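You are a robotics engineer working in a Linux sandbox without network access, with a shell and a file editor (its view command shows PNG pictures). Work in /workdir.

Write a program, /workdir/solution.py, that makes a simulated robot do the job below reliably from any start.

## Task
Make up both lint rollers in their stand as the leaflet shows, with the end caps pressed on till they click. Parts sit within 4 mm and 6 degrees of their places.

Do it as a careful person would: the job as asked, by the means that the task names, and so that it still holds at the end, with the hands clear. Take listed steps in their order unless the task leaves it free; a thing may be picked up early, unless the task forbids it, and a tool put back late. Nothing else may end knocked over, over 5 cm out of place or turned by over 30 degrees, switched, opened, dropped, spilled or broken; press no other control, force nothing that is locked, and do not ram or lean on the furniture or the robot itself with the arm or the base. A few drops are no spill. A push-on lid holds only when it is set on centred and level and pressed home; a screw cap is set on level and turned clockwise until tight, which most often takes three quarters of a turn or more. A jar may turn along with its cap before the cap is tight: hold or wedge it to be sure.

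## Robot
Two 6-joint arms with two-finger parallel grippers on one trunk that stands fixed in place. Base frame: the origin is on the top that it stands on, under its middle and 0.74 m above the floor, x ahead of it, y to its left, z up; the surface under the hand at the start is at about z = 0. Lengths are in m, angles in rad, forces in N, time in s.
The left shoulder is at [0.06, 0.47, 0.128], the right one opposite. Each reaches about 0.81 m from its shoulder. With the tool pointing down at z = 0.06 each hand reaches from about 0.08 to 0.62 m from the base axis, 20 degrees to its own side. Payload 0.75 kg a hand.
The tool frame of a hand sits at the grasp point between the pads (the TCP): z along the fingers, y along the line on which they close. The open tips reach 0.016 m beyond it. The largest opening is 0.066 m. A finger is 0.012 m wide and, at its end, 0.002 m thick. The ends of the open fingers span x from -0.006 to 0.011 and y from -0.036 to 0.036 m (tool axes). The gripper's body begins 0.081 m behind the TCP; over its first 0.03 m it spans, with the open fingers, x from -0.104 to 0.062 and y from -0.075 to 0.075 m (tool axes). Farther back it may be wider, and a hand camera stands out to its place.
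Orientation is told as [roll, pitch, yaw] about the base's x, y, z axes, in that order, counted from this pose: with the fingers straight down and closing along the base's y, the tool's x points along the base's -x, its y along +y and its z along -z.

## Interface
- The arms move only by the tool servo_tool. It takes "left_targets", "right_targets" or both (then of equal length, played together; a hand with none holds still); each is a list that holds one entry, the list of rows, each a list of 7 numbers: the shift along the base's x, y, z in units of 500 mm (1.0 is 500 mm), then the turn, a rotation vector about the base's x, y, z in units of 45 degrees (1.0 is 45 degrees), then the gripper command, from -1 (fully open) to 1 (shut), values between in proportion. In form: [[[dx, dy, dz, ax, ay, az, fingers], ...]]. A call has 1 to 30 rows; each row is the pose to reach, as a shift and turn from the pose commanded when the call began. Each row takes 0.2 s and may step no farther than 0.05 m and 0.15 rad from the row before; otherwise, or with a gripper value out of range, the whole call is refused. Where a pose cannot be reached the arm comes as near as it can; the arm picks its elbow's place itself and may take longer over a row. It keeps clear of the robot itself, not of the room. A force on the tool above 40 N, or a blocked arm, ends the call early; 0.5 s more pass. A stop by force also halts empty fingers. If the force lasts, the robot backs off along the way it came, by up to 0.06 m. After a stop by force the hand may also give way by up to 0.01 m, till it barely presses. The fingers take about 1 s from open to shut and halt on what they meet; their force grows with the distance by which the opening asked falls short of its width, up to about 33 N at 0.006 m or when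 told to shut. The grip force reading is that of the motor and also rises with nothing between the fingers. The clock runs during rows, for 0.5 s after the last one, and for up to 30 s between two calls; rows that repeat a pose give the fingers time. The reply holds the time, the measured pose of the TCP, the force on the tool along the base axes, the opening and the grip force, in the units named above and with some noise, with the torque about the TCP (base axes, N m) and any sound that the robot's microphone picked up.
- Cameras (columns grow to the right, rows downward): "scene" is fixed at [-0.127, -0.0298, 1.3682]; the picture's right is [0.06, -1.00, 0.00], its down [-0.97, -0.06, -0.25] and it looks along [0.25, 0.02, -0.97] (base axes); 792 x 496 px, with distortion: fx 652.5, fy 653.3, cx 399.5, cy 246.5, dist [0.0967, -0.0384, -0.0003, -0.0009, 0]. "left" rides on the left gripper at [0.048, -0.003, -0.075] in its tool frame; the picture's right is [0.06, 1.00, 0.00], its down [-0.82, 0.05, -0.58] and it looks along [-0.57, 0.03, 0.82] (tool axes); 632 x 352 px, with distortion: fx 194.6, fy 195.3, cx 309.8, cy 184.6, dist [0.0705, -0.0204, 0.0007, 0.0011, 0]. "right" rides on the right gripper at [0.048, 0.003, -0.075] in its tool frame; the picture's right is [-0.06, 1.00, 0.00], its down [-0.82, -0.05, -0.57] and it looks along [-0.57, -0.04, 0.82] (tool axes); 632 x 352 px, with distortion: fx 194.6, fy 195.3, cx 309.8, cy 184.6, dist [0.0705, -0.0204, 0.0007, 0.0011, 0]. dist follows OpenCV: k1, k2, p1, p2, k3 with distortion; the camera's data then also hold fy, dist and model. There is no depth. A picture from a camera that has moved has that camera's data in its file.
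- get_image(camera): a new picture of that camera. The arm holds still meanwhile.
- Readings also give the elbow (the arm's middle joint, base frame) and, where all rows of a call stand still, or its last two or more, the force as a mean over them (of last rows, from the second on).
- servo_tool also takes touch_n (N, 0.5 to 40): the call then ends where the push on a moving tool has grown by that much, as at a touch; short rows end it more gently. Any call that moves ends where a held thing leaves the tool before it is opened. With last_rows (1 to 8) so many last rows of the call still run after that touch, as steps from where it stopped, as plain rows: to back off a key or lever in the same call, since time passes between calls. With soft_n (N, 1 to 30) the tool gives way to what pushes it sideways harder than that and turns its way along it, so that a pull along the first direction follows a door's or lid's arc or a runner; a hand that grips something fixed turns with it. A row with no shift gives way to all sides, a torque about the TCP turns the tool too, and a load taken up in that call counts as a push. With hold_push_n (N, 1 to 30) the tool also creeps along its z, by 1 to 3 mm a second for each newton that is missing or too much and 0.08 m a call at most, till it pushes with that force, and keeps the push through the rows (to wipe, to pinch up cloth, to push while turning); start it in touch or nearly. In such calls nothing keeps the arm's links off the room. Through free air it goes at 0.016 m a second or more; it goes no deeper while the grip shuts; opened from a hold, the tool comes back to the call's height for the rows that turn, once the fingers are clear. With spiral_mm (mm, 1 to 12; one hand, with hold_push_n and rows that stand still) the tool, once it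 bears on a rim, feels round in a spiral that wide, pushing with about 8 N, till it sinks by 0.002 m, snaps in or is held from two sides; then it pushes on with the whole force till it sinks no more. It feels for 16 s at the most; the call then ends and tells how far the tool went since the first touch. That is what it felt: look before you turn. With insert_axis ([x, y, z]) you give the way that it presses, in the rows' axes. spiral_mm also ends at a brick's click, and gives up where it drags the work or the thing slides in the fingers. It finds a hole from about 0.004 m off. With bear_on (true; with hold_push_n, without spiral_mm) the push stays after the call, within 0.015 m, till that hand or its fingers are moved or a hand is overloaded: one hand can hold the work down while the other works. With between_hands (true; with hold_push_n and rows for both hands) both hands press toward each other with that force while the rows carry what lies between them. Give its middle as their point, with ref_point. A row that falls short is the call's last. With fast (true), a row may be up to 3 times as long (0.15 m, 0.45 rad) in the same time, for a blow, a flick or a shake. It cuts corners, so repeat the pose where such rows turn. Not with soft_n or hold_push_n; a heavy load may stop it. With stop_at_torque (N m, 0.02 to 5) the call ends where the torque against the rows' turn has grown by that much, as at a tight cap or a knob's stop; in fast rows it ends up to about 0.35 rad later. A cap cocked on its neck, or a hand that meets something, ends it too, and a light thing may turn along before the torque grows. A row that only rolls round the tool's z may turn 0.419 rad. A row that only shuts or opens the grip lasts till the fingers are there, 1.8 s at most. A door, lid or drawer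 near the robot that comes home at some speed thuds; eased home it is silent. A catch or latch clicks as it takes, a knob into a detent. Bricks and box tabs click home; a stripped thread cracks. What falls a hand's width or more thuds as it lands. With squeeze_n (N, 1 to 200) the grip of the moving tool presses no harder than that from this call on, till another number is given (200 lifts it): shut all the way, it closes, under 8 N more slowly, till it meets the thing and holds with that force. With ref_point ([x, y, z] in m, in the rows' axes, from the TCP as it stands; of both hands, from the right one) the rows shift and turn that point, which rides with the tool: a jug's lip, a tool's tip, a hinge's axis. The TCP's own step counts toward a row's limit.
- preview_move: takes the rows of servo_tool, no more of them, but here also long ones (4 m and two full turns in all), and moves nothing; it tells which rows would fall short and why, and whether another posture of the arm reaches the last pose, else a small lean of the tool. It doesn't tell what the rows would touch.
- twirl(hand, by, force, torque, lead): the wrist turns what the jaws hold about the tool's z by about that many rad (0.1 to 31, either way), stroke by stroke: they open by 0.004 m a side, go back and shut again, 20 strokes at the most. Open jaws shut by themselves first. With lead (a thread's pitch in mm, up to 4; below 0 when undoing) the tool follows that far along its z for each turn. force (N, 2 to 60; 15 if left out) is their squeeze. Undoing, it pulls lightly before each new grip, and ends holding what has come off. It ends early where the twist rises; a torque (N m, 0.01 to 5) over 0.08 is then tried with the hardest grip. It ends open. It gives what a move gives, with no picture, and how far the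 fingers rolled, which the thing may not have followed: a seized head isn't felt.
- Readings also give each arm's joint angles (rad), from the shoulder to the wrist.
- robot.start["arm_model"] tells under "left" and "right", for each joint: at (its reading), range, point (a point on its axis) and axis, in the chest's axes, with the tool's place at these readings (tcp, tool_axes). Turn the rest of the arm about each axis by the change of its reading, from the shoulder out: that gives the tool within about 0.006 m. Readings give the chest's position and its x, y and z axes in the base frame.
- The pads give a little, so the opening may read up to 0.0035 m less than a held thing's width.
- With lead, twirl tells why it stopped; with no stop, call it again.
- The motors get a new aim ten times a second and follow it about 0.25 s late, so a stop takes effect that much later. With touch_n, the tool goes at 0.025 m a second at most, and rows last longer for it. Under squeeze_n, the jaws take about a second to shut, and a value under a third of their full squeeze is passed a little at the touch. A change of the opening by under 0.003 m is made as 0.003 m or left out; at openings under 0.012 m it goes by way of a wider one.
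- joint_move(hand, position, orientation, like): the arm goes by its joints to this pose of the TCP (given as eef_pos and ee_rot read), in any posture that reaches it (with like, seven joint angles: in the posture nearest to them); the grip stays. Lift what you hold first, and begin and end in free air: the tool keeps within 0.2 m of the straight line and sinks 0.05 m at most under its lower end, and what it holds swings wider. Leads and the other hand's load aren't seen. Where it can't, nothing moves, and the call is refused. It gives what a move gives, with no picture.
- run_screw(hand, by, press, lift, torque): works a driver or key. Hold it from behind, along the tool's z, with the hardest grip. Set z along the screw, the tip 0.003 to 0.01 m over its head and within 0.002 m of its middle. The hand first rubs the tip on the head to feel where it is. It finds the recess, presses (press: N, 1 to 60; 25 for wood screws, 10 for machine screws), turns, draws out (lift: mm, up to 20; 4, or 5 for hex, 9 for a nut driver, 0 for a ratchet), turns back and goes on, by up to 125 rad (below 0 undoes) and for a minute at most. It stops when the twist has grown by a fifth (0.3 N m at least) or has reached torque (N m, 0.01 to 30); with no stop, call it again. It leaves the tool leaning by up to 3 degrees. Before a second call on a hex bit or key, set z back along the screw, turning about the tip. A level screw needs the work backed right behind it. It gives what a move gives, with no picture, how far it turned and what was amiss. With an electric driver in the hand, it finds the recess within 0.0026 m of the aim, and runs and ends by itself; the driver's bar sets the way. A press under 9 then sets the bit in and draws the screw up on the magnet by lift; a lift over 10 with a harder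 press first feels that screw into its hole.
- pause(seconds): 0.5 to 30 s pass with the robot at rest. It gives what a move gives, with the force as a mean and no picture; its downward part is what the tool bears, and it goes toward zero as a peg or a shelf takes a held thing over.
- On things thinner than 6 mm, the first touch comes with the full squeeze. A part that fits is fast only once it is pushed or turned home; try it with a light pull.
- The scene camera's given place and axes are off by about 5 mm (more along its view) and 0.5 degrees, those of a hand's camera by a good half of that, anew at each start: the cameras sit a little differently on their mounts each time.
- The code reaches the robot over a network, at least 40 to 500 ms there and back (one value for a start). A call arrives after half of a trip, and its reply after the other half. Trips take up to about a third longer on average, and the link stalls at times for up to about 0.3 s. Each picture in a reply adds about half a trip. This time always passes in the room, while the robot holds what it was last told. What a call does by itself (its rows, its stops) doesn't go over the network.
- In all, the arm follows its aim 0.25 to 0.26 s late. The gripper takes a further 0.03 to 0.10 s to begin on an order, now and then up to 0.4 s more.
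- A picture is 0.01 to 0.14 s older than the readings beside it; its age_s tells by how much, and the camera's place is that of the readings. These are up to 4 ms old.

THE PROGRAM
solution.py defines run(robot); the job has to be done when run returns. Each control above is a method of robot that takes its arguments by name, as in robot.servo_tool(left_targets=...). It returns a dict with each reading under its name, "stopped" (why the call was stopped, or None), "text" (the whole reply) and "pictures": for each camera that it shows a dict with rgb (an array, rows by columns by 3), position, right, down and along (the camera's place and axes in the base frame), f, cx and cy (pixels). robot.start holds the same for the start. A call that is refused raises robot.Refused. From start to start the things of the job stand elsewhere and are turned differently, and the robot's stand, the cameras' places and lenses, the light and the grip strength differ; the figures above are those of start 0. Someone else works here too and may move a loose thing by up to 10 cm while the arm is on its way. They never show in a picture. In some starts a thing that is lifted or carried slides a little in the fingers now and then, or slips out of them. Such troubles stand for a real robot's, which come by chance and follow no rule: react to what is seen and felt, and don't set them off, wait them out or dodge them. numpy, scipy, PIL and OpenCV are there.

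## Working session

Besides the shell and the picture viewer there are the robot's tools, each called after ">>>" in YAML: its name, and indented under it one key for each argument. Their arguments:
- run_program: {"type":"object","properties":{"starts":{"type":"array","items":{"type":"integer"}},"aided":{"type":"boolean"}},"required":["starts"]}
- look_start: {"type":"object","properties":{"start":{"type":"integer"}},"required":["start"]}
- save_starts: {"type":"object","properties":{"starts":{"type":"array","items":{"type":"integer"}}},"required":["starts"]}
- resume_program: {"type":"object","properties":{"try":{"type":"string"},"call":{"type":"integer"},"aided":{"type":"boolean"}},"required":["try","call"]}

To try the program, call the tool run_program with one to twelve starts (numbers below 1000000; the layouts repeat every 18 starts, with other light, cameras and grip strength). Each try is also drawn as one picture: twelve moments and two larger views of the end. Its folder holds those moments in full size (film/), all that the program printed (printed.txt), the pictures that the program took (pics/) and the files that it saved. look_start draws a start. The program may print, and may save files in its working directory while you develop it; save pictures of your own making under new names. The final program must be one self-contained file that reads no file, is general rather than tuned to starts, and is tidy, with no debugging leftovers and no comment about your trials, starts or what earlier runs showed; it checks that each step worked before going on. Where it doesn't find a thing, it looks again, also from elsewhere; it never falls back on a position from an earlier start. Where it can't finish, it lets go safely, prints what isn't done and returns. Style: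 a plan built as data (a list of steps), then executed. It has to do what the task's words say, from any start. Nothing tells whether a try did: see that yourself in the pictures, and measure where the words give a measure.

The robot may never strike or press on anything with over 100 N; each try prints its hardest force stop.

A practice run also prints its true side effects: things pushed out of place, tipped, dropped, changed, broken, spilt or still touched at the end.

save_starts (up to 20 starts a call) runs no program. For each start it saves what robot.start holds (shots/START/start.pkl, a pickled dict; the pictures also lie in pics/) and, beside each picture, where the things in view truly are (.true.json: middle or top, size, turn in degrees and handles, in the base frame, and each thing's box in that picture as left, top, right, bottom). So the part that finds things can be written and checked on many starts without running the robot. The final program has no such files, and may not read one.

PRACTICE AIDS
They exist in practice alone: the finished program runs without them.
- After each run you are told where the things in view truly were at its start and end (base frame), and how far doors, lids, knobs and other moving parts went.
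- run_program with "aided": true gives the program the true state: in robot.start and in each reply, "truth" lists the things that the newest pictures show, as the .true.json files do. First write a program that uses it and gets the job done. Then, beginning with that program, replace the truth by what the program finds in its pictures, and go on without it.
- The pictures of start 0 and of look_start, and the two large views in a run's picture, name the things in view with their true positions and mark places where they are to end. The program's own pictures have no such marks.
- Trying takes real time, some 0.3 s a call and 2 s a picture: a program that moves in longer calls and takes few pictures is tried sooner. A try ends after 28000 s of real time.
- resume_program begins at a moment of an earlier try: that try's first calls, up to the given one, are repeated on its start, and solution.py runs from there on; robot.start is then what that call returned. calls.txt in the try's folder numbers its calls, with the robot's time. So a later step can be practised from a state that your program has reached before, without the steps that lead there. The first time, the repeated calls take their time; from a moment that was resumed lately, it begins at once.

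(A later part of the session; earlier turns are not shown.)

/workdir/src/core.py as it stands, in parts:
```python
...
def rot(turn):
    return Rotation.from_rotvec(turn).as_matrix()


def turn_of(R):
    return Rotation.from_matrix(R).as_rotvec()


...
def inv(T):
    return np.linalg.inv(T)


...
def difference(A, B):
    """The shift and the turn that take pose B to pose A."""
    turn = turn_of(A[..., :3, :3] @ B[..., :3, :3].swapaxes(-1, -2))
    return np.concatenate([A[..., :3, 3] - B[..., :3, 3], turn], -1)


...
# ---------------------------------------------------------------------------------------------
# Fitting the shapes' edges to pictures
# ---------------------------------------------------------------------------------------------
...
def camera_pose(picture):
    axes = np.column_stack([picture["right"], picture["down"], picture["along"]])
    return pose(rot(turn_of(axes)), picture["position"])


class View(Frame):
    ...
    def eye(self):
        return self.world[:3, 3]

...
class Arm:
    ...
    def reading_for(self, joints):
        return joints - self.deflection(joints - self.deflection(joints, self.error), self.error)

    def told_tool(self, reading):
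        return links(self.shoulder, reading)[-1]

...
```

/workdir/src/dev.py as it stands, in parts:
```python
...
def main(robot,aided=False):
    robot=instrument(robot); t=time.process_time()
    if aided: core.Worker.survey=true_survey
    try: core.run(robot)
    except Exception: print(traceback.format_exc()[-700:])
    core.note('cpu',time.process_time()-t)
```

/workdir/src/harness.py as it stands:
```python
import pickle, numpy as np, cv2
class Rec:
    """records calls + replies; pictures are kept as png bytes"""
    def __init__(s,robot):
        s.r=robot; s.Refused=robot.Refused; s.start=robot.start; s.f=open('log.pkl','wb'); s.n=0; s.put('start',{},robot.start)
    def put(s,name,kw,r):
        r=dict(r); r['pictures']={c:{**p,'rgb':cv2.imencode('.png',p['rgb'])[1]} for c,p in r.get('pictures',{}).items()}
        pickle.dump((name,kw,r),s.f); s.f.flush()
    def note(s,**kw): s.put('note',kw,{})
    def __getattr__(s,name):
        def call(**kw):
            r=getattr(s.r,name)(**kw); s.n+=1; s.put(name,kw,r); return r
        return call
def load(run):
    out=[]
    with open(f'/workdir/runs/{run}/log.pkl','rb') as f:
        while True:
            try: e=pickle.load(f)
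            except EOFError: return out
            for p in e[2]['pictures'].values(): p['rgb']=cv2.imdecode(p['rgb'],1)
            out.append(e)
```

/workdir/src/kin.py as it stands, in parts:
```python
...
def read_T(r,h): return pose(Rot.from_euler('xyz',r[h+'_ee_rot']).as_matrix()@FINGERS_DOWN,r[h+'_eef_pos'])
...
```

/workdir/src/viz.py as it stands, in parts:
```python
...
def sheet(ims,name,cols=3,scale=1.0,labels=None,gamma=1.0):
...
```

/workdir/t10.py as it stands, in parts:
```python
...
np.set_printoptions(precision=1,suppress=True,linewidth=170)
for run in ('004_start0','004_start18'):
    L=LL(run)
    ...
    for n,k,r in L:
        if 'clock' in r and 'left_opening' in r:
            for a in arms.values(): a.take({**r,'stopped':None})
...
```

>>> run_program:
  starts: [0]
  aided: true

```text
start 0: the program ran to its end; ended at 522 s after 484 calls; force stops 0; side effects: none; picture: runs/008_start0/film.png
truly, at the start (base frame, m): pink roller handle middle [0.262, -0.231, 0.03], turned -90.0 degrees; short sticky roll middle [0.17, -0.04, 0.04], turned 31.0 degrees; white roller handle middle [0.267, 0.169, 0.037], turned -90.0 degrees; blue spool middle [0.397, 0.306, 0.059], turned -71.0 degrees; long sticky roll middle [0.158, 0.263, 0.058], turned -158.0 degrees; clear roller cover middle [0.279, -0.32, 0.073], turned -107.0 degrees; pink end cap middle [0.166, 0.027, 0.016], turned -60.0 degrees; white end cap middle [0.215, 0.106, 0.016], turned -172.0 degrees; roller stand middle [0.265, -0.032, 0.031], turned -90.0 degrees; red felt board middle [0.265, -0.032, 0.019], turned -90.0 degrees; lint roller leaflet middle [0.522, -0.034, 0.133], turned -89.0 degrees
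truly, at the end (base frame, m): pink roller handle middle [0.257, -0.036, 0.094], turned -26.0 degrees; short sticky roll middle [0.256, -0.038, 0.128], turned 26.0 degrees; white roller handle middle [0.256, 0.053, 0.128], turned 155.0 degrees; blue spool middle [0.389, -0.049, 0.026], turned -28.0 degrees; long sticky roll middle [0.393, -0.043, 0.027], turned -28.0 degrees; clear roller cover middle [0.359, 0.017, 0.033], turned 166.0 degrees; pink end cap middle [0.255, -0.039, 0.17], turned -61.0 degrees; white end cap middle [0.414, 0.039, 0.025], turned 13.0 degrees; pink t-shirt middle [0.334, -0.556, 0.041], its own corners (two of the hem, then the upper outer ends) [[0.415, -0.56, 0.006], [0.329, -0.579, 0.006], [0.313, -0.474, 0.015], [0.392, -0.615, 0.01]], the middle of its top edge [0.239, -0.503, 0.006], 16% lying open; small washing tub middle [0.34, -0.552, 0.045], turned 90.0 degrees; lint roller leaflet middle [0.522, -0.034, 0.133], turned -89.0 degrees
```

```bash
cd /workdir; grep -v " look " runs/008_start0/out.txt | cut -c1-260 | head -90
```

```text
8 plan pink handle right 2.37 slope 25.0 h 61.96 [ 0.8  0.3  1.9  0.2  1.4  0.8] [ 1.1 -0.1  2.4  0.2 -0.4 -0.2]
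9     servo right 7.1 F [11.6, 1.8, 6.1] open 0.041 0.0  
12 sight pink handle [-2.2 -0.8  0. ] [ 1. -0. -0.] 0.69 204
12       vs truth pink handle [-2.2 -0.8  0. ] true tilt 90 [0.01, 0.05]
13     servo right 13.7 F [1.3, 1.5, -1.3] open 0.041 0.0  
14 sight pink handle [-0.2  0.4  0.3] [ 1. -0.  0.] 0.72 263
14       vs truth pink handle [-2.4 -0.4  0.3] true tilt 90 [0.01, 0.05]
16 at grip [-0.8 -1.7 -0.  -4.2  1.3  0.8]
17     servo right 17.0 F [0.2, 0.9, -0.2] open 0.0176 33.0  
18     servo right 20.4 F [1.6, 1.7, -2.6] open 0.0176 32.7  
24     servo left 27.7 F [4.1, -1.8, 0.2] open 0.0659 0.0  
28 measure pink handle foot [ 2.  -1.5 57.4] tilt [ 0.3 -0.4  0. ] change [ -1.5  -1.8   2.6   1.8 -10.9  -3.8] [[0.62, 172.0], [0.67, 127.0]] handle []
28       vs truth pink handle [-0.6  0.1 -0.1] true tilt 0 [0.071, 0.227]
35 measure pink handle foot [  0.3   0.3  46. ] tilt [ 0.2  0.   0. ] change [ 0.7 -0.1 -0.9  0.2  3.7 -0.5] [[0.62, 170.0], [0.74, 137.0]] handle []
35       vs truth pink handle [-0.7  0.1 -0.5] true tilt 0 [0.061, 0.216]
39 measure pink handle foot [  0.7   0.5  43.5] tilt [ 0.4 -0.3  0. ] change [ 0.1 -0.  -0.3 -0.   0.7  0.1] [[0.62, 170.0], [0.75, 136.0]] handle []
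39       vs truth pink handle [-0.7  0.  -1. ] true tilt 0 [0.058, 0.214]
46 measure pink handle foot [ 1.  -0.5 42.5] tilt [-0.4 -0.3  0. ] change [ 0.2 -0.  -0.1  0.1  0.9 -0.1] [[0.63, 169.0], [0.74, 136.0]] handle []
46       vs truth pink handle [-0.4  0.  -1. ] true tilt 0 [0.057, 0.212]
53 measure pink handle foot [ 0.7 -0.2 42.6] tilt [-0.1 -0.2  0. ] change [-0.  -0.   0.   0.1 -0.2 -0.2] [[0.63, 170.0], [0.74, 136.0]] handle []
53       vs truth pink handle [-0.5 -0.  -0.9] true tilt 0 [0.057, 0.212]
54     servo right 50.4 F [-4.5, -4.8, 0.9] open 0.0176 33.2  
56 measure pink handle foot [  0.5   0.5  37.7] tilt [-0.8  0.5  0. ] change [ 0.7  0.  -1.6  0.  35.2  0. ] [[0.68, 157.0], [0.75, 130.0]] handle []
56       vs truth pink handle [-0.8  0.6 -0.8] true tilt 1 [0.052, 0.208]
57     servo right 54.7 F [-4.0, -5.0, -0.9] open 0.0176 32.8  
59 measure pink handle foot [-1.1 -1.4  1. ] tilt [-2.1  1.6  0. ] change [ 1.9  0.  -2.9 -1.3 57.   3.6] [[0.68, 107.0], [0.67, 104.0]] handle []
59       vs truth pink handle [ 0.   0.4 -1.5] true tilt 3 [0.015, 0.172]
60     servo right 56.6 F [-2.0, -1.4, 5.1] open 0.0407 0.0  
61     servo right 60.0 F [2.0, -0.1, -2.5] open 0.0407 0.1  
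63 measure pink handle foot [-0.2 -1.5  0.8] tilt [-0.2 -0.3  0. ] change [  1.5  -0.   -0.7  32.4 -31.    0.2] [[0.56, 168.0], [0.7, 107.0]] handle []
63       vs truth pink handle [ 0.5 -0.2 -1.7] true tilt 0 [0.016, 0.171]
63 plan short roll right 1.28 slope 55.0 h 38.46 [ 1.4  0.2  2.1 -0.7  0.3  1. ] [ 1.1 -0.1  1.8 -0.1  0.8  0.1]
66     servo right 65.0 F [1.0, -1.4, -4.5] open 0.0538 0.1  
71 sight short roll [-0.3 -0.8  0.4] [-0. -0.  1.] 0.73 157
71       vs truth short roll [-0.3 -0.8  0.4] true tilt 0 [0.008, 0.072]
72     servo right 73.3 F [-1.3, -2.8, -1.1] open 0.0538 0.1  
73 sight short roll [-0.2  0.4  0.1] [-0. -0.  1.] 0.59 166
73       vs truth short roll [-0.5 -0.4  0.6] true tilt 0 [0.008, 0.072]
78 at grip [-0.5 -0.1  0.1 -5.  -4.6  7.1]
79     servo right 80.5 F [0.8, 1.5, 0.6] open 0.0301 10.0  
80     servo right 83.9 F [1.2, 1.8, -1.6] open 0.0301 9.8  
83     servo left 87.2 F [4.4, -1.8, 2.0] open 0.0659 0.0  
88 measure short roll foot [  0.9  -1.4 163.6] tilt [ 0.8 -0.1  0. ] change [ -1.2  -0.7  -0.1   7.5 -19.4  -5. ] [[0.56, 118.0], [0.73, 59.0], [0.65, 65.0], [0.72, 108.0]] handle [(array([-0.3, -1.5,  0.6]), array([-0.2,  0.2]))]
88       vs truth short roll [-0.6  0.4  1.2] true tilt 1 [0.176, 0.241]
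88       vs truth pink handle [ 0.4 -0.2 -1.9] true tilt 0 [0.016, 0.171]
95 measure short roll foot [   0.1    0.4  151.7] tilt [ 0. -0.  0.] change [-0.  -0.  -0.1  0.6 -2.1 -0.4] [[0.54, 118.0], [0.67, 57.0], [0.72, 60.0], [0.8, 94.0]] handle [(array([-0.5, -1.4,  0.6]), array([-0. ,  0.2]))]
95       vs truth short roll [ 0.1  0.3  1.3] true tilt 1 [0.164, 0.229]
95       vs truth pink handle [ 0.5 -0.2 -1.9] true tilt 0 [0.016, 0.171]
102 measure short roll foot [  1.8  -0.2 151. ] tilt [ 0.2 -0.2 -0. ] change [-0.2  0.   0.  -0.9 -1.8  0.6] [[0.54, 118.0], [0.65, 57.0], [0.69, 67.0], [0.8, 93.0]] handle [(array([-0.5, -1.3,  0.4]), array([ 0.,  0.]))]
102       vs truth short roll [ 0.   0.4  1.4] true tilt 1 [0.163, 0.228]
102       vs truth pink handle [ 0.5 -0.3 -2.1] true tilt 0 [0.016, 0.171]
109 measure short roll foot [  0.1  -0.2 148.8] tilt [ 0.2  0.1 -0. ] change [-0.4  0.2  0.3 -0.8 -1.2  0.5] [[0.53, 118.0], [0.65, 58.0], [0.71, 63.0], [0.78, 90.0]] handle [(array([-0.6, -1.4,  0.5]), array([ 0.1,  0.1]))]
109       vs truth short roll [ 0.   0.9  1.3] true tilt 1 [0.161, 0.226]
109       vs truth pink handle [ 0.6 -0.2 -2. ] true tilt 0 [0.016, 0.171]
110     servo right 109.1 F [0.6, 5.3, -0.1] open 0.0301 9.8  
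112 measure short roll foot [ -0.4   0.3 137.6] tilt [ 0.1  0.4 -0. ] change [ 0.5 -0.  -0.7 -0.3 -0.7  0.2] [[0.52, 116.0], [0.56, 68.0], [0.68, 80.0], [0.79, 75.0]] handle [(array([-0.7, -1.5,  0.4]), array([-0.1,  0.1]))]
112       vs truth short roll [-0.1  0.4  2. ] true tilt 2 [0.15, 0.215]
112       vs truth pink handle [ 0.2  0.6 -2.1] true tilt 0 [0.016, 0.171]
113     servo right 114.5 F [-1.9, -1.7, -0.4] open 0.03 9.7  
115 measure short roll foot [ 0.5 -0.1 82.6] tilt [ 0.5 -0.5  0. ] change [ 0.5  0.1  0.   3.7 28.1 -2.6] [[0.46, 116.0], [0.71, 57.0], [0.59, 95.0], [0.56, 57.0]] handle [(array([-0.7, -1.6,  0.7]), array([ 0.9,  1.2]))]
115       vs truth short roll [ 0.1 -0.   1.2] true tilt 1 [0.096, 0.161]
115       vs truth pink handle [ 0.5  0.  -1.8] true tilt 1 [0.016, 0.172]
116     servo right 116.3 F [-2.2, -1.7, -1.4] open 0.054 0.1  
117     servo right 119.8 F [-0.7, -1.4, -0.9] open 0.054 0.1  
119 measure short roll foot [ 0.2 -0.9 82.5] tilt [-0.1 -0.8  0. ] change [ 0.4 -0.7  0.1 -3.9  4.3 -0.1] [[0.67, 145.0], [0.66, 100.0], [0.53, 68.0], [0.64, 57.0]] handle [(array([-0.4, -1.5,  0.6]), array([-0.1,  0. ]))]
119       vs truth short roll [ 0.8 -0.4  1.1] true tilt 0 [0.096, 0.16]
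119       vs truth pink handle [ 0.4 -0.5 -1.9] true tilt 0 [0.016, 0.171]
119 plan pink cap right 0.97 slope 70.0 h 20.34 [ 1.5  0.5  1.6 -0.3  0.8  0.9] [ 1.2  0.   1.6 -0.1  1.2  0.4]
123     servo right 125.6 F [-2.6, -2.2, -1.6] open 0.054 0.1  
126 sight pink cap [-0.7  0.6 -0.1] [ 0.  0.  1.] 0.56 69
126       vs truth pink cap [-0.7  0.6 -0.1] true tilt 0 [0.008, 0.024]
127     servo right 132.2 F [-0.3, -3.0, -2.7] open 0.054 0.0  
128 sight pink cap [ 0.4 -0.4 -0.2] [ 0. -0.  1.] 0.53 102
128       vs truth pink cap [-0.3  0.2 -0.3] true tilt 0 [0.008, 0.024]
133 at grip [-0.6  0.8  0.5  2.2  3.2 -7.6]
134     servo right 138.0 F [0.5, -6.4, 0.3] open 0.0314 33.1  
135     servo right 141.4 F [-0.3, -0.6, -0.9] open 0.0314 32.6  
138     servo left 144.6 F [6.4, -1.0, 1.6] open 0.0659 0.1  
142 measure pink cap foot [  1.3  -1.  174.1] tilt [ 1.3 -0.2  0. ] change [ -0.4   0.6   0.1  -7.2 -21.4   2.5] [[0.65, 57.0], [0.66, 33.0], [0.5, 51.0], [0.6, 56.0]] handle [(array([-0.5, -1.5,  0.6]), array([-0.2,  0.1]))]
142       vs truth pink cap [-0.9  0.6  0.7] true tilt 0 [0.188, 0.204]
142       vs truth pink handle [ 0.3 -0.4 -1.9] true tilt 0 [0.016, 0.171]
142       vs truth short roll [ 0.5 -0.4  1.1] true tilt 0 [0.096, 0.16]
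149 measure pink cap foot [ -0.6   0.6 160.9] tilt [-0.1  0.3 -0. ] change [ 0.1  0.2  0.3 -3.1  7.   1.1] [[0.62, 56.0], [0.72, 32.0], [0.47, 42.0], [0.58, 56.0]] handle [(array([-0.7, -1.6,  0.5]), array([-0.1, -0. ]))]
149       vs truth pink cap [-0.6 -0.   0.4] true tilt 1 [0.174, 0.191]
149       vs truth pink handle [ 0.2 -0.6 -2. ] true tilt 0 [0.016, 0.171]
149       vs truth short roll [ 0.4 -0.5  0.9] true tilt 0 [0.096, 0.16]
153 measure pink cap foot [ -0.2  -0.1 157.6] tilt [-0.1 -0.   0. ] change [-0.2 -0.   0.2 -1.2 -0.7  0.4] [[0.68, 56.0], [0.73, 31.0], [0.47, 43.0], [0.62, 46.0]] handle [(array([-0.9, -1.6,  0.4]), array([ 0.1, -0.1]))]
153       vs truth pink cap [-0.6  0.1 -0. ] true tilt 1 [0.171, 0.188]
153       vs truth pink handle [ 0.2 -0.7 -2.1] true tilt 0 [0.016, 0.171]
153       vs truth short roll [ 0.4 -0.6  0.8] true tilt 0 [0.096, 0.16]
```

View /workdir/runs/008_start0/film.png

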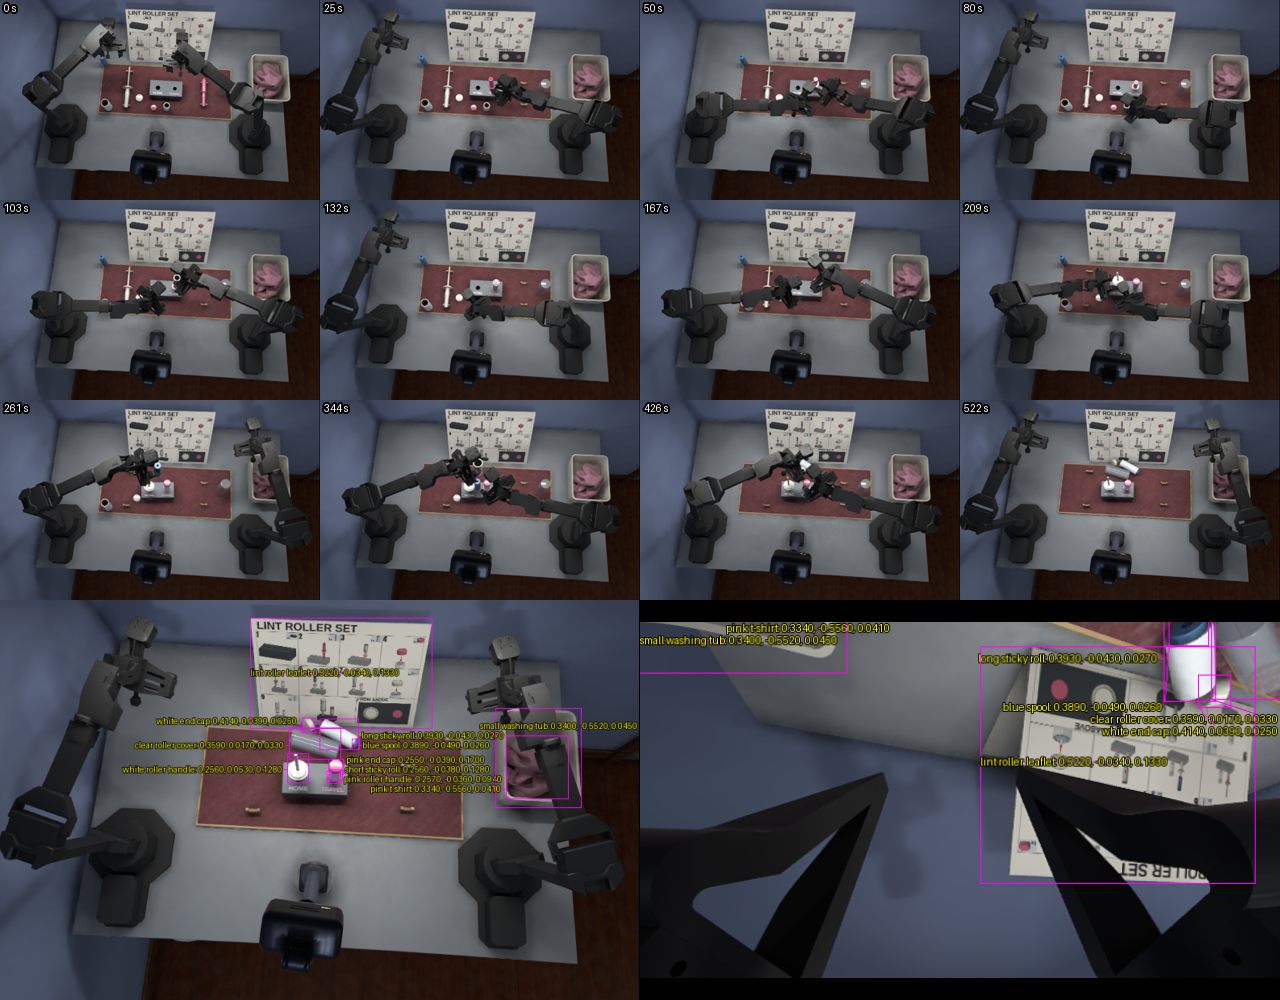

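```bash
cd /workdir && grep -v " look \|vs truth" runs/008_start0/out.txt | sed 's/array//g' | cut -c1-230 | sed -n '54,100p'; ls runs/008_start0/snaps | tr '\n' ' '; python3 -c "
import sys; sys.path.insert(0,'src')
from harness import *
last=None
for i,(n,k,r) in enumerate(load('008_start0')):
    for e in r.get('truth') or []:
        if e['name']=='roller stand' and (e['centre'],e['yaw'])!=last: last=(e['centre'],e['yaw']); print(i,last,e['tilt'])
"
```

```text
154     servo right 158.6 F [-0.5, 0.2, 0.6] open 0.0314 33.5  
156 measure pink cap foot [   0.     0.9  147.8] tilt [ 0.   0.8 -0. ] change [ 0.5  0.5  0.9 -1.9 30.   0.6] [[0.55, 56.0], [0.72, 32.0], [0.45, 49.0], [0.59, 42.0]] handle [(([-1.1, -2. ,  0.2]), ([ 0.5,  0.5]))]
157     servo right 161.5 F [-1.2, -2.1, -0.9] open 0.0314 33.2  ['heard: snap']
159 measure pink cap foot [   0.7    0.9  147.2] tilt [ 0.6 -0.9 -0. ] change [ -0.7  -0.5   0.2   8.8 -28.3  -3. ] [[0.7, 58.0], [0.79, 33.0], [0.46, 48.0], [0.58, 42.0]] handle [(([-1.2, -2.1,  0.2]), ([ 0.8,  0.3]))]
160     servo right 163.8 F [-0.2, -1.3, -0.4] open 0.0545 0.1  
161     servo right 167.1 F [0.8, 0.9, -0.8] open 0.0545 0.0  
163 measure pink cap foot [   0.6    1.3  147. ] tilt [ 0.4 -0.7 -0. ] change [-1.   0.7 -0.4  4.6  3.5  0. ] [[0.75, 69.0], [0.78, 43.0], [0.47, 35.0], [0.58, 42.0]] handle [(([-1.1, -1.8,  0.1]), ([ 1.1, -0.2]))]
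163 plan white handle left 1.05 slope 25.0 h 77.27 [-0.8  0.2  2.  -0.6  1.1 -0.4] [-1.1  0.1  2.2  0.8 -0.3 -0.6]
166     servo left 171.8 F [-0.7, -0.4, 4.2] open 0.0461 0.0  
169 sight white handle [-2.4  0.1  0. ] [ 1. -0. -0.] 0.84 279
170     servo left 178.3 F [3.7, -3.8, -1.8] open 0.0461 0.0  
171 sight white handle [ 0.3 -0.4  0.3] [ 1. -0. -0.] 0.71 266
173 at grip [-0.2  0.5 -0.2  3.6  1.6 -2.8]
174     servo left 182.1 F [-0.9, -0.1, -0.1] open 0.0223 33.3  
175     servo left 185.5 F [-5.8, 4.8, -4.2] open 0.0223 33.1  
180     servo right 191.8 F [5.6, 3.3, 1.8] open 0.0659 0.1  
186 measure white handle foot [ 1.1 -0.9 59.9] tilt [-0.   0.1  0. ] change [-1.   0.5 -0.   0.5  1.4 -1.1] [[0.59, 161.0], [0.19, 80.0]] handle []
191 measure white handle foot [ 0.8 -2.  46.4] tilt [-0.6  0.1  0. ] change [ 0.2  0.   0.2 -0.3 -7.5  0.7] [[0.6, 159.0], [0.17, 108.0]] handle []
198 measure white handle foot [ 1.6 -1.3 44.2] tilt [ 0.2 -0.1  0. ] change [-0.4  0.1 -0.2 -0.6  5.3  1.3] [[0.59, 160.0], [0.23, 110.0]] handle []
205 measure white handle foot [ 1.2 -3.3 45.1] tilt [-0.6 -0.2  0. ] change [-0.1  0.   0.3  0.1 -4.3 -0.2] [[0.59, 160.0], [0.21, 107.0]] handle []
212 measure white handle foot [ 1.  -1.8 44.4] tilt [-0.1  0.2  0. ] change [ 0.1 -0.  -0.1  0.   0.3 -0.1] [[0.58, 160.0], [0.2, 106.0]] handle []
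213     servo left 218.1 F [0.5, -1.3, -0.7] open 0.0223 33.3  
215 measure white handle foot [-0.2 -4.1 39.4] tilt [-0.6  0.3  0. ] change [ 0.3 -0.2 -0.9  0.6 12.  -1.4] [[0.59, 161.0], [0.23, 125.0]] handle []
216     servo left 222.9 F [-0.3, -1.6, 16.7] open 0.0203 33.1  
218 measure white handle foot [ 0.3 -7.5 37.1] tilt [-0.4  1.6  0. ] change [  3.1  -2.3  -9.8   9.9  98.8 -26.7] [[0.43, 148.0], [0.15, 122.0]] handle []
219     servo left 225.6 F [0.0, -0.1, 2.9] open 0.0459 2.0  
220     servo left 229.6 F [1.5, -4.7, -3.6] open 0.0454 29.6  
222 measure white handle foot [-2.3 -8.  37.7] tilt [-1.7  2.8  0. ] change [ -1.6  -0.9   0.6 -22.6  20.8   0.5] [[0.21, 262.0], [0.17, 124.0]] handle []
222 plan spool left 1.41 slope 45.0 h 54.12 [-0.9  0.3  2.1  0.9  1.1 -2.2] [-1.1  0.   1.5 -0.2  0.9  0.3]
227     servo left 237.4 F [-0.1, -3.6, -7.3] open 0.0512 0.1  
233 sight spool [-0.2  1.2  0.1] [-0.  0.  1.] 0.77 141
234     servo left 247.7 F [0.8, -0.8, -2.0] open 0.0512 0.1  
235 sight spool [-0.9 -0.1 -0.2] [-0. -0.  1.] 0.75 175
237 at grip [ 0.1  0.3 -0.2  0.7 -4.1  7.5]
238     servo left 251.4 F [2.0, -3.1, 0.1] open 0.0288 22.4  
239     servo left 254.9 F [1.8, -2.1, -0.8] open 0.0288 22.3  
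244     servo right 260.9 F [4.3, 1.2, -0.9] open 0.0659 0.0  
249 measure spool foot [ -6.5  -4.2 212.1] tilt [ 1.3 -2.3 -0. ] change [-0.4  0.1 -0.1  1.7 24.8 -1.8] [[0.71, 139.0], [0.59, 103.0], [0.27, 15.0], [0.13, 162.0]] handle [(([-2.2, -7.7, 37.7]), ([ 2.6,  0.4]))]
256 measure spool foot [   0.8    4.8  229.8] tilt [-1.1  2.2  0. ] change [-0.1 -0.3  0.1  7.9  2.4 -8.4] [[0.72, 140.0], [0.59, 98.0], [0.2, 12.0], [0.15, 185.0]] handle [(([-1.9, -7.4, 37.7]), ([ 1.4, -0.4]))]
261 measure spool foot [  2.1  -1.7 225.9] tilt [-0.3 -0.3  0. ] change [ 0.5  0.1  1.6 -0.5 -6.6  0.5] [[0.7, 138.0], [0.65, 103.0], [0.23, 12.0], [0.13, 172.0]] handle [(([-2. , -7.5, 37.7]), ([ 1.7, -0.2]))]
268 measure spool foot [   1.2    0.6  224.7] tilt [ 0.2  0.7 -0. ] change [ 0.1 -0.  -0.1  0.1 -0.6 -0.1] [[0.7, 138.0], [0.65, 103.0], [0.26, 12.0], [0.14, 170.0]] handle [(([-2. , -7.5, 37.7]), ([ 1.4, -0.2]))]
274 measure spool foot [  0.5  -1.7 226.9] tilt [ 0.3 -0.2 -0. ] change [ 0.  -0.   0.1 -0.1 -0.8  0.1] [[0.71, 137.0], [0.64, 102.0], [0.25, 12.0], [0.15, 174.0]] handle [(([-2.1, -7.5, 37.7]), ([ 1.8,  0. ]))]
275     servo left 284.9 F [-1.7, -1.2, -3.4] open 0.0288 22.5  
277 measure spool foot [  1.7  -2.7 214.4] tilt [ 0.1 -0.3 -0. ] change [ 0.  -0.   0.2 -0.2 -1.3  0.2] [[0.73, 137.0], [0.63, 103.0], [0.35, 14.0], [0.14, 164.0]] handle [(([-2.2, -7.6, 37.7]), ([ 2.3,  0.3]))]
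278     servo left 292.0 F [1.6, -0.1, 5.6] open 0.0288 22.6  
279     servo left 295.0 F [1.0, -2.3, -1.2] open 0.0288 22.6  
281 measure spool foot [-5.8  5.5 71.7] tilt [-1.1 -1.7  0. ] change [ -0.2   0.3  -0.   -6.4 -15.1   6.5] [[0.65, 129.0], [0.58, 64.0], [0.32, 116.0], [0.19, 124.0]] handle [(([-2.2, -7.4, 37.5]), ([ 1.1, -0.5]))]
012_sight_pink_handle.jpg 014_sight_pink_handle.jpg 028_measure_pink_handle.jpg 035_measure_pink_handle.jpg 039_measure_pink_handle.jpg 046_measure_pink_handle.jpg 053_measure_pink_handle.jpg 056_measure_pink_handle.jpg 059_measure_pink_handle.jpg 063_measure_pink_handle.jpg 071_sight_short_roll.jpg 073_sight_short_roll.jpg 088_measure_short_roll.jpg 095_measure_short_roll.jpg 102_measure_short_roll.jpg 109_measure_short_roll.jpg 112_measure_short_roll.jpg 115_measure_short_roll.jpg 119_measure_short_roll.jpg 126_sight_pink_cap.jpg 128_sight_pink_cap.jpg 142_measure_pink_cap.jpg 149_measure_pink_cap.jpg 153_measure_pink_cap.jpg 156_measure_pink_cap.jpg 159_measure_pink_cap.jpg 163_measure_pink_cap.jpg 169_sight_white_handle.jpg 171_sight_white_handle.jpg 186_measure_white_handle.jpg 191_measure_white_handle.jpg 198_measure_white_handle.jpg 205_measure_white_handle.jpg 212_measure_white_handle.jpg 215_measure_white_handle.jpg 218_measure_white_handle.jpg 222_measure_white_handle.jpg 233_sight_spool.jpg 235_sight_spool.jpg 249_measure_spool.jpg 256_measure_spool.jpg 261_measure_spool.jpg 268_measure_spool.jpg 274_measure_spool.jpg 277_measure_spool.jpg 281_measure_spool.jpg 285_measure_spool.jpg 297_sight_long_roll.jpg 299_sight_long_roll.jpg 312_measure_long_roll.jpg 319_measure_long_roll.jpg 325_measure_long_roll.jpg 332_measure_long_roll.jpg 339_measure_long_roll.jpg 342_measure_long_roll.jpg 346_measure_long_roll.jpg 350_measure_long_roll.jpg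 357_sight_white_cap.jpg 359_sight_white_cap.jpg 374_measure_white_cap.jpg 381_measure_white_cap.jpg 388_measure_white_cap.jpg 393_measure_white_cap.jpg 396_measure_white_cap.jpg 399_measure_white_cap.jpg 402_measure_white_cap.jpg 405_measure_white_cap.jpg 408_measure_white_cap.jpg 412_measure_white_cap.jpg 423_sight_cover.jpg 425_sight_cover.jpg 442_measure_cover.jpg 449_measure_cover.jpg 456_measure_cover.jpg 463_measure_cover.jpg 467_measure_cover.jpg 470_measure_cover.jpg 474_measure_cover.jpg 478_measure_cover.jpg 0 ([0.265, -0.032, 0.031], -90.0) 0
220 ([0.253, 0.01, 0.031], -86.0) 0
228 ([0.258, 0.011, 0.037], -86.0) 10
229 ([0.253, 0.011, 0.031], -86.0) 0
369 ([0.258, 0.005, 0.047], -89.0) 12
370 ([0.257, 0.012, 0.031], -89.0) 0
```

```bash
cd /workdir && cat > snaps.py <<'EOF'
import sys,glob,cv2; sys.path.insert(0,'src')
from viz import *
run=glob.glob(f'runs/{sys.argv[1]}')[0]; fs=[f for n in sys.argv[2:] for f in sorted(glob.glob(f'{run}/snaps/{int(n):03d}_*'))]
ims=[cv2.imread(f)[...,::-1] for f in fs]
sheet(ims,'a',1 if len(ims)==1 else 2 if max(i.shape[1] for i in ims)>700 else 3,1 if len(ims)==1 else .75,labels=['']*len(ims),gamma=.8)
EOF
python3 snaps.py 008_start0 53 102 153 186 215 222
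```

```text
(no output)
```

View /workdir/pics/a.png

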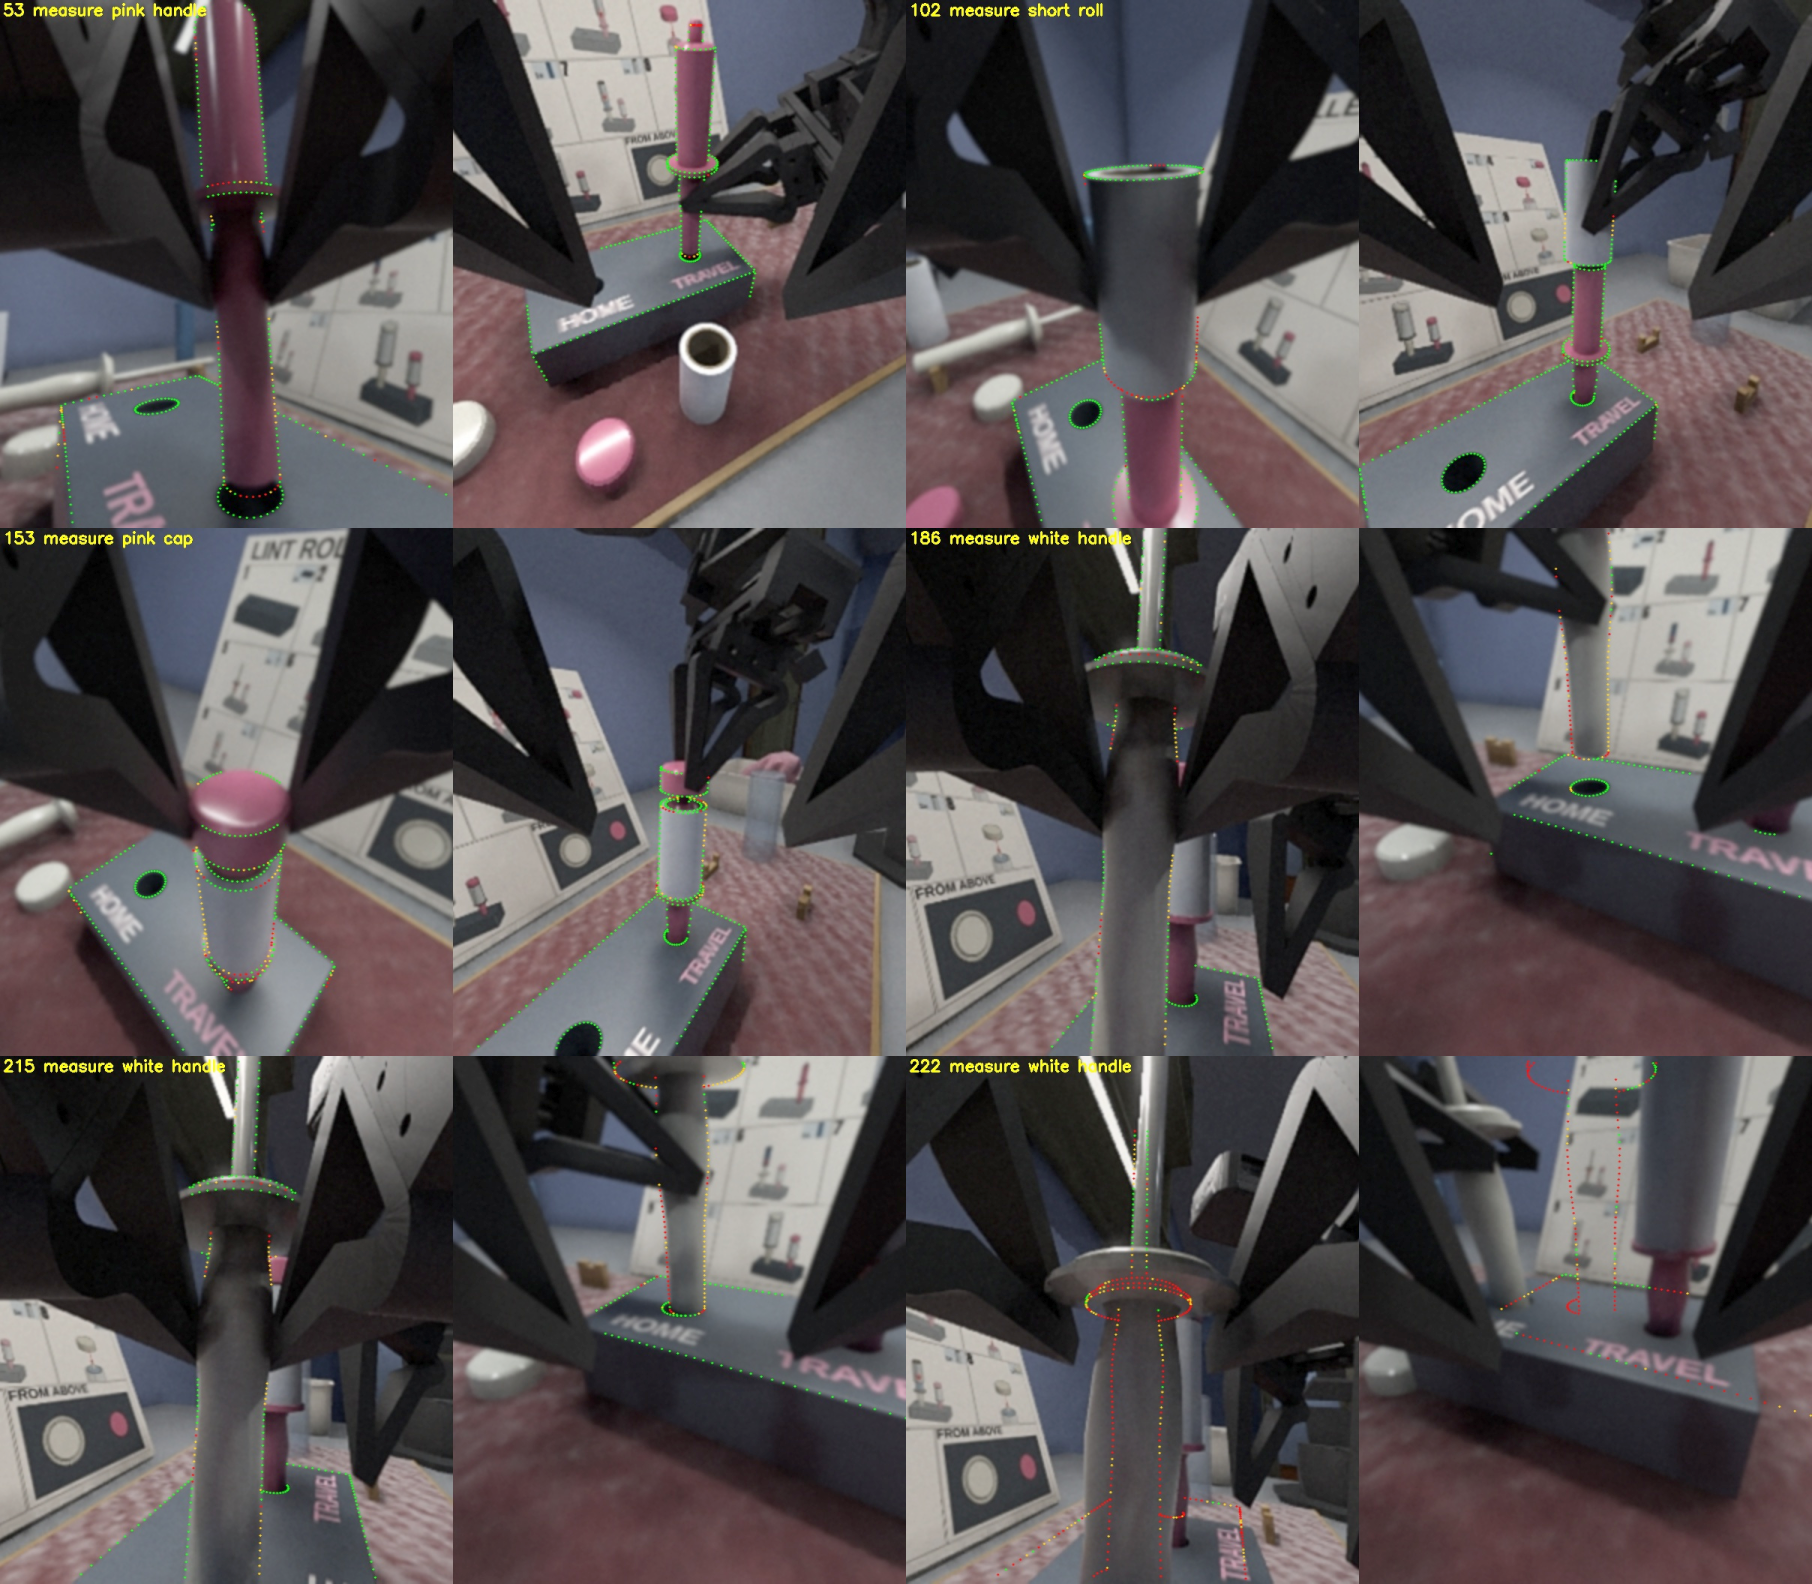

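```bash
cd /workdir && tail -1 runs/008_start0/out.txt; cat >> src/dev.py <<'EOF'
class Replay:
    class Refused(Exception): pass
    def __init__(s,run,upto=1e9):
        import harness
        s.L=[e for e in harness.load(run) if e[0]!='note']; s.start=s.L[0][2]; s.i=0; s.upto=upto
    def __getattr__(s,name):
        def call(**kw):
            s.i+=1
            if s.i>=min(len(s.L),s.upto): raise SystemExit
            n,k,r=s.L[s.i]
            if n!=name: print('diverged at',s.i,n,name); raise SystemExit
            return r
        return call
EOF
mkdir -p /tmp/rp; cat > t13.py <<'EOF'
import sys,os; sys.path.insert(0,'/workdir/src')
from dev import *
os.chdir('/tmp/rp')
mv,rl,vo=Arm.move,Arm.relax,Arm.view_of
def pe(a): return (a.told_tool(a.reading)[:3,3]-a.told_tool(a.g)[:3,3])*1e3
def move(a,j):
    a.g=a.reading_for(j); d=a.g-a.reading; mv(a,j)
    if np.abs(d).max()<.1: print(R.i,a.side[0],'move',d*1e3,'->',(a.reading-a.g)*1e3,pe(a),'e',(a.reading-a.aim)*1e3)
def relax(a):
    rl(a)
    if hasattr(a,'g'): print(R.i,a.side[0],'     relax',(a.reading-a.g)*1e3,pe(a),'lead',a.lead.ravel()*1e3)
def view(a,p):
    q=a.reading; v=vo(a,p); print(R.i,a.side[0],'          creep',(a.reading-q)*1e3) if a.held else 0; return v
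Arm.move,Arm.relax,Arm.view_of=move,relax,view
R=Replay('008_start0',213); main(R,True)
EOF
python3 t13.py | awk '($1>28&&$1<54)||$1>185'
```

```text
484 cpu 30.06
29 r move [  7.3  34.4   4.9  -4.8 -30.2  14.2] -> [  1.1  -1.7   0.7   9.8  -0.7 -13.6] [ 0.2 -0.4  0.4] e [ -0.2  -1.3  -1.9  12.4  10.8 -16.2]
30 r move [-1.1  1.7 -0.7 -9.8  0.7 13.6] -> [ 1.6  2.3 -1.1  9.4  2.  -8. ] [ 0.   0.1 -1.1] e [  1.8   1.6  11.   13.7   1.8 -11.8]
31 r move [-1.6 -2.3  1.1 -9.4 -2.   8. ] -> [ 1.9  0.5 -1.6  3.5 -0.6 -0.7] [-0.3  0.7  0.4] e [ 3.1 33.6 -3.8  9.7 10.7 -5.7]
32 r move [-1.9 -0.5  1.6 -3.5  0.6  0.7] -> [ -1.2  -1.    1.7 -11.2  -3.4  10.3] [-0.3 -0.   0.5] e [ 1.  16.  -1.4 -4.   2.4  5.1]
33 r      relax [-1.2 -1.1  1.8 -6.8 -3.7  7.1] [ 0.  -0.2  0.5] lead [ -1.5 -18.9  -6.1  -4.9  -5.5  -6.1   0.6  13.8   7.7   7.    5.2   3.9]
34 r           creep [-2.5  1.9  0.4 -8.1 -4.6  7.6]
36 r move [ 1.6  8.1  2.9  1.4 -9.2 -1.6] -> [ 0.9  0.5  3.1 -5.7 -9.2  2.7] [-0.5  0.1  0.4] e [  0.2   1.2   0.8 -12.2   1.9   8.7]
37 r      relax [  0.4   0.8   3.5  -7.2 -11.8   3. ] [-0.3  0.1  0.6] lead [ -1.5 -18.9  -6.1  -4.9  -3.7  -6.6   0.1  13.5   6.2   8.7   5.2   3.9]
38 r           creep [-3.   2.1 -0.3 -8.3 -3.9  7.4]
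40 r move [ 0.2 -2.4 -2.9  3.7 14.1 -2. ] -> [ -3.1  -0.4   3.1 -13.5  -8.3   8.5] [ 0.4 -0.4  0.7] e [ -2.4  33.1  14.6 -21.7  -7.9  15.1]
41 r move [ 3.1  0.4 -3.1 13.5  8.3 -8.5] -> [-1.6 -0.6  0.5  9.3 -2.1 -5.1] [ 1.4 -0.8  0.4] e [-1.7 16.5 13.6 -0.8 -3.4  2.7]
42 r move [ 1.6  0.6 -0.5 -9.3  2.1  5.1] -> [-0.4 -0.1 -0.4  0.7  9.  -0.6] [-0.3 -0.5 -1.4] e [-1.5  0.9  5.9  6.1  7.1 -4.5]
43 r move [ 0.4  0.1  0.4 -0.7 -9.   0.6] -> [  0.6  -0.7  -0.1   8.8   2.2 -14.7] [ 0.3 -0.4 -0.1] e [  0.7  16.3   6.2  14.4  11.6 -13.3]
44 r      relax [  1.6  -1.4  -0.7  12.5   4.3 -19.3] [ 0.1 -0.3 -0. ] lead [ -1.5 -18.6  -7.9  -6.9  -4.4  -6.8   1.3  13.6   6.2   8.7   5.8   4. ]
45 r           creep [-1.6  2.2 -0.1 -6.5 -3.1  6.1]
47 r move [ -0.2  -1.3   1.8 -10.   -2.7  16.3] -> [ 1.4 -0.8 -0.5  1.4 -4.  -4.7] [-0.1  0.6  1.2] e [ 1.5 32.4 -1.2  8.8  6.  -8.7]
48 r move [-1.4  0.8  0.5 -1.4  4.   4.7] -> [ 1.2  0.4 -1.2 -2.3  0.5  2.5] [-0.5  0.6  0.2] e [ 2.7  1.3  5.   5.5  0.3 -2.5]
49 r move [-1.2 -0.4  1.2  2.3 -0.5 -2.5] -> [ 0.   0.2 -0.3  8.6 -1.  -3.4] [ 0.7 -0.3  0.1] e [ 2.3 17.1 -1.3  0.4  3.4  3.4]
50 r move [-0.  -0.2  0.3 -8.6  1.   3.4] -> [-0.9 -0.  -0.5 -2.1  0.5 -3.6] [ 0.2  0.   0.1] e [-0.4 16.9  5.6  5.   0.5 -8. ]
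51 r      relax [-0.3  0.6 -0.6 -0.7  1.9 -4.5] [ 0.   0.  -0.4] lead [ -2.3 -18.2  -7.9  -6.   -3.2  -6.1   1.3  13.4   6.6   6.9   5.5   5.2]
52 r           creep [-2.9  0.9  0.2 -9.8 -1.8  8.2]
188 l move [ -0.8   2.4   1.7 -10.2  -2.6   8.9] -> [ 0.7  0.9 -1.2  3.3 -1.3 -3.3] [ 0.2 -0.3  0.2] e [ 3.3  0.5 -1.3 11.6  8.4 -6. ]
189 l      relax [ 0.9  1.1 -0.6  2.4 -3.3 -5.7] [ 0.1 -0.3  0.2] lead [ -3.1 -18.1  -7.2  -7.9  -4.4  -2.9   4.7  18.5   6.7   3.6   6.5   3.4]
190 l           creep [ 1.7  3.8 -6.4  8.8  0.1 -9.5]
192 l move [-2.7  1.6  4.1 -5.2  6.7  9.2] -> [ 0.8 -0.6  3.  -5.4 -2.1  4.5] [ 0.1  0.7 -0.4] e [ 3.8 -0.3  2.3  3.8 -3.8  1.1]
193 l move [-0.8  0.6 -3.   5.4  2.1 -4.5] -> [-2.8  0.7  1.5 -2.3  5.5 -2. ] [-0.9  0.3 -1.7] e [ 0.7 19.2 14.7 -4.5  3.2  0.9]
194 l move [ 2.8 -0.7 -1.5  2.3 -5.5  2. ] -> [ 1.9  0.3 -0.  -2.1 -2.8  9.9] [ 0.8  0.1  0.4] e [-2.7 37.2 13.9 -5.   6.5  7.4]
195 l move [-1.9 -0.3  0.   2.1  2.8 -9.9] -> [ 0.7  0.4 -0.4 -0.7 -0.5  6.1] [ 0.4  0.   0.1] e [ 2.5 18.9  7.  -4.3 -1.1  8.6]
196 l      relax [ 0.4  0.3 -0.7 -1.5 -1.   5. ] [ 0.3 -0.2  0.4] lead [ -2.2 -18.3  -7.9  -6.3  -3.6  -3.7   3.5  18.9   5.2   5.1   5.6   1.3]
197 l           creep [ 0.7  2.7 -5.9  4.5  1.7 -6.2]
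199 l move [ -0.3  -1.7  10.6 -17.  -10.5  14.6] -> [-1.1 -1.2 -3.6  7.4  2.  -5.7] [-0.3 -0.9  1.5] e [-1.7 35.9 -2.8 15.1 10.5 -7. ]
200 l move [ 1.1  1.2  3.6 -7.4 -2.   5.7] -> [ -0.5   0.4   4.1 -25.3  -3.9  22.7] [ 0.6  0.6 -0.4] e [ -4.1   0.3   3.1 -15.9   5.2  20.3]
201 l move [  0.5  -0.4  -4.1  25.3   3.9 -22.7] -> [ 2.2  1.9  2.1 -5.4  0.6  2.6] [ 1.2  1.  -1.7] e [ 1.4 20.2 16.  -9.1 -0.1  6.3]
202 l move [-2.2 -1.9 -2.1  5.4 -0.6 -2.6] -> [-0.9  1.5 -2.   1.2  1.   2.3] [-0.1 -0.6 -0.1] e [ 1.3 37.8 12.9 -4.2  8.9  6.6]
203 l      relax [ -2.3   0.4  -2.3 -10.7  -3.1  10.5] [-0.3 -1.3  1.6] lead [ -1.7 -18.4  -7.9  -6.3  -3.3  -4.7   3.8  18.6   4.9   6.4   5.5   1.3]
204 l           creep [  2.    3.5  -6.2   9.4  -0.1 -10.1]
206 l move [  0.1  -4.6   6.5  13.8   8.6 -12.3] -> [-1.1  1.4  0.7 -9.7 -1.3  6.7] [-0.1 -0.2 -0.5] e [ -2.2  38.7   1.8 -14.7  -1.9  11.4]
207 l move [ 1.1 -1.4 -0.7  9.7  1.3 -6.7] -> [  3.8   0.1  -0.7  25.7  -0.4 -25. ] [ 0.2  0.5 -0.6] e [ -0.1  38.2  13.2  18.9  -1.3 -19.1]
208 l move [ -3.8  -0.1   0.7 -25.7   0.4  25. ] -> [ 1.7  0.1 -3.1  2.3  2.  -4.5] [ 1.2 -0.3  0.8] e [ 3.4 19.3 -1.7 10.   5.5 -5.8]
209 l move [-1.7 -0.1  3.1 -2.3 -2.   4.5] -> [-1.1 -0.8 -2.3  1.1  2.2 -4.9] [-0.1 -0.6  0.9] e [ 1.6 18.4 -2.4  9.5 10.4 -7.1]
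210 l      relax [-0.3 -1.  -2.5  2.6  2.2 -6.1] [ 0.2 -0.5  1.1] lead [ -2.1 -19.4  -7.6  -7.3  -4.   -4.7   1.6  18.6   7.2   6.4   5.9   3.2]
211 l           creep [ 1.2  4.  -7.2  6.6  1.5 -8.2]
```

```bash
cd /workdir && cat > t14.py <<'EOF'
import sys,os; sys.path.insert(0,'/workdir/src')
from dev import *; import harness,kin
np.set_printoptions(precision=2)
for run in ('008_start0','004_start18'):
  L=harness.load(run); D={'left':[],'right':[]}; last={}
  for n,k,r in L:
    if 'left_opening' in r: last=r
    for s,p in r['pictures'].items():
        if s!='scene': D[s].append((kin.read_T(last,s),camera_pose(p)))
  for s,d in D.items():
    T=np.array([a for a,b in d]); C=np.array([b for a,b in d]); M=inv(T)@C
    print(s,'mount',M[:,:3,3].mean(0)*1e3,M[:,:3,3].std(0)*1e3,difference(M,M[0])[:,3:].std(0)*1e3)
    A=np.concatenate([T[:,:3,:3],np.tile(np.eye(3),(len(T),1,1))],2).reshape(-1,6); b=(C[:,:3,3]-T[:,:3,3]).ravel()
    x=np.linalg.lstsq(A,b,rcond=None)[0]; print('   tool+base offset',x*1e3,(b-A@x).std()*1e3)
    b=turn_of(C[:,:3,:3]@(T@M[0])[:,:3,:3].swapaxes(1,2)).ravel(); x=np.linalg.lstsq(A,b,rcond=None)[0]; print('   rot',x*1e3,(b-A@x).std()*1e3, (turn_of(rot(x[:3])@M[0,:3,:3])).round(4).tolist())
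EOF
python3 t14.py
```

```text
left mount [ 46.92  -3.58 -75.  ] [ 0.5   0.5   0.44] [ 0.97  1.14  0.92]
   tool+base offset [ 47.58  -2.8  -75.28  -0.31  -1.22   0.3 ] 0.2168582670944887
   rot [ 0.77 -0.98 -0.29  0.18  1.08 -0.08] 0.9458597639659702 [-0.4905, -0.4622, 1.4596]
right mount [ 47.09   2.63 -75.29] [ 0.22  0.24  0.24] [ 0.74  1.12  0.73]
   tool+base offset [ 47.46   2.83 -75.22   0.38   0.08   0.27] 0.20253957793365804
   rot [-0.38 -1.8  -0.39  0.04  1.4  -0.25] 0.7735671431733047 [-0.469, -0.4984, 1.5739]
left mount [ 46.84  -2.67 -75.24] [ 0.42  0.52  0.41] [ 1.02  0.87  1.45]
   tool+base offset [ 47.53  -2.78 -75.36   0.87  -0.43   0.1 ] 0.2316773943473057
   rot [-0.21  0.47 -0.06 -0.24 -0.04  0.24] 1.1301277690841518 [-0.4897, -0.4618, 1.46]
right mount [ 47.41   3.06 -75.35] [ 0.42  0.33  0.29] [ 1.28  1.82  1.43]
   tool+base offset [ 47.59   2.79 -75.24  -0.03   0.39   0.23] 0.3047932965972633
   rot [-0.94 -1.02  0.24 -0.46  0.34  0.69] 1.4955725524280143 [-0.4691, -0.4982, 1.5754]
```

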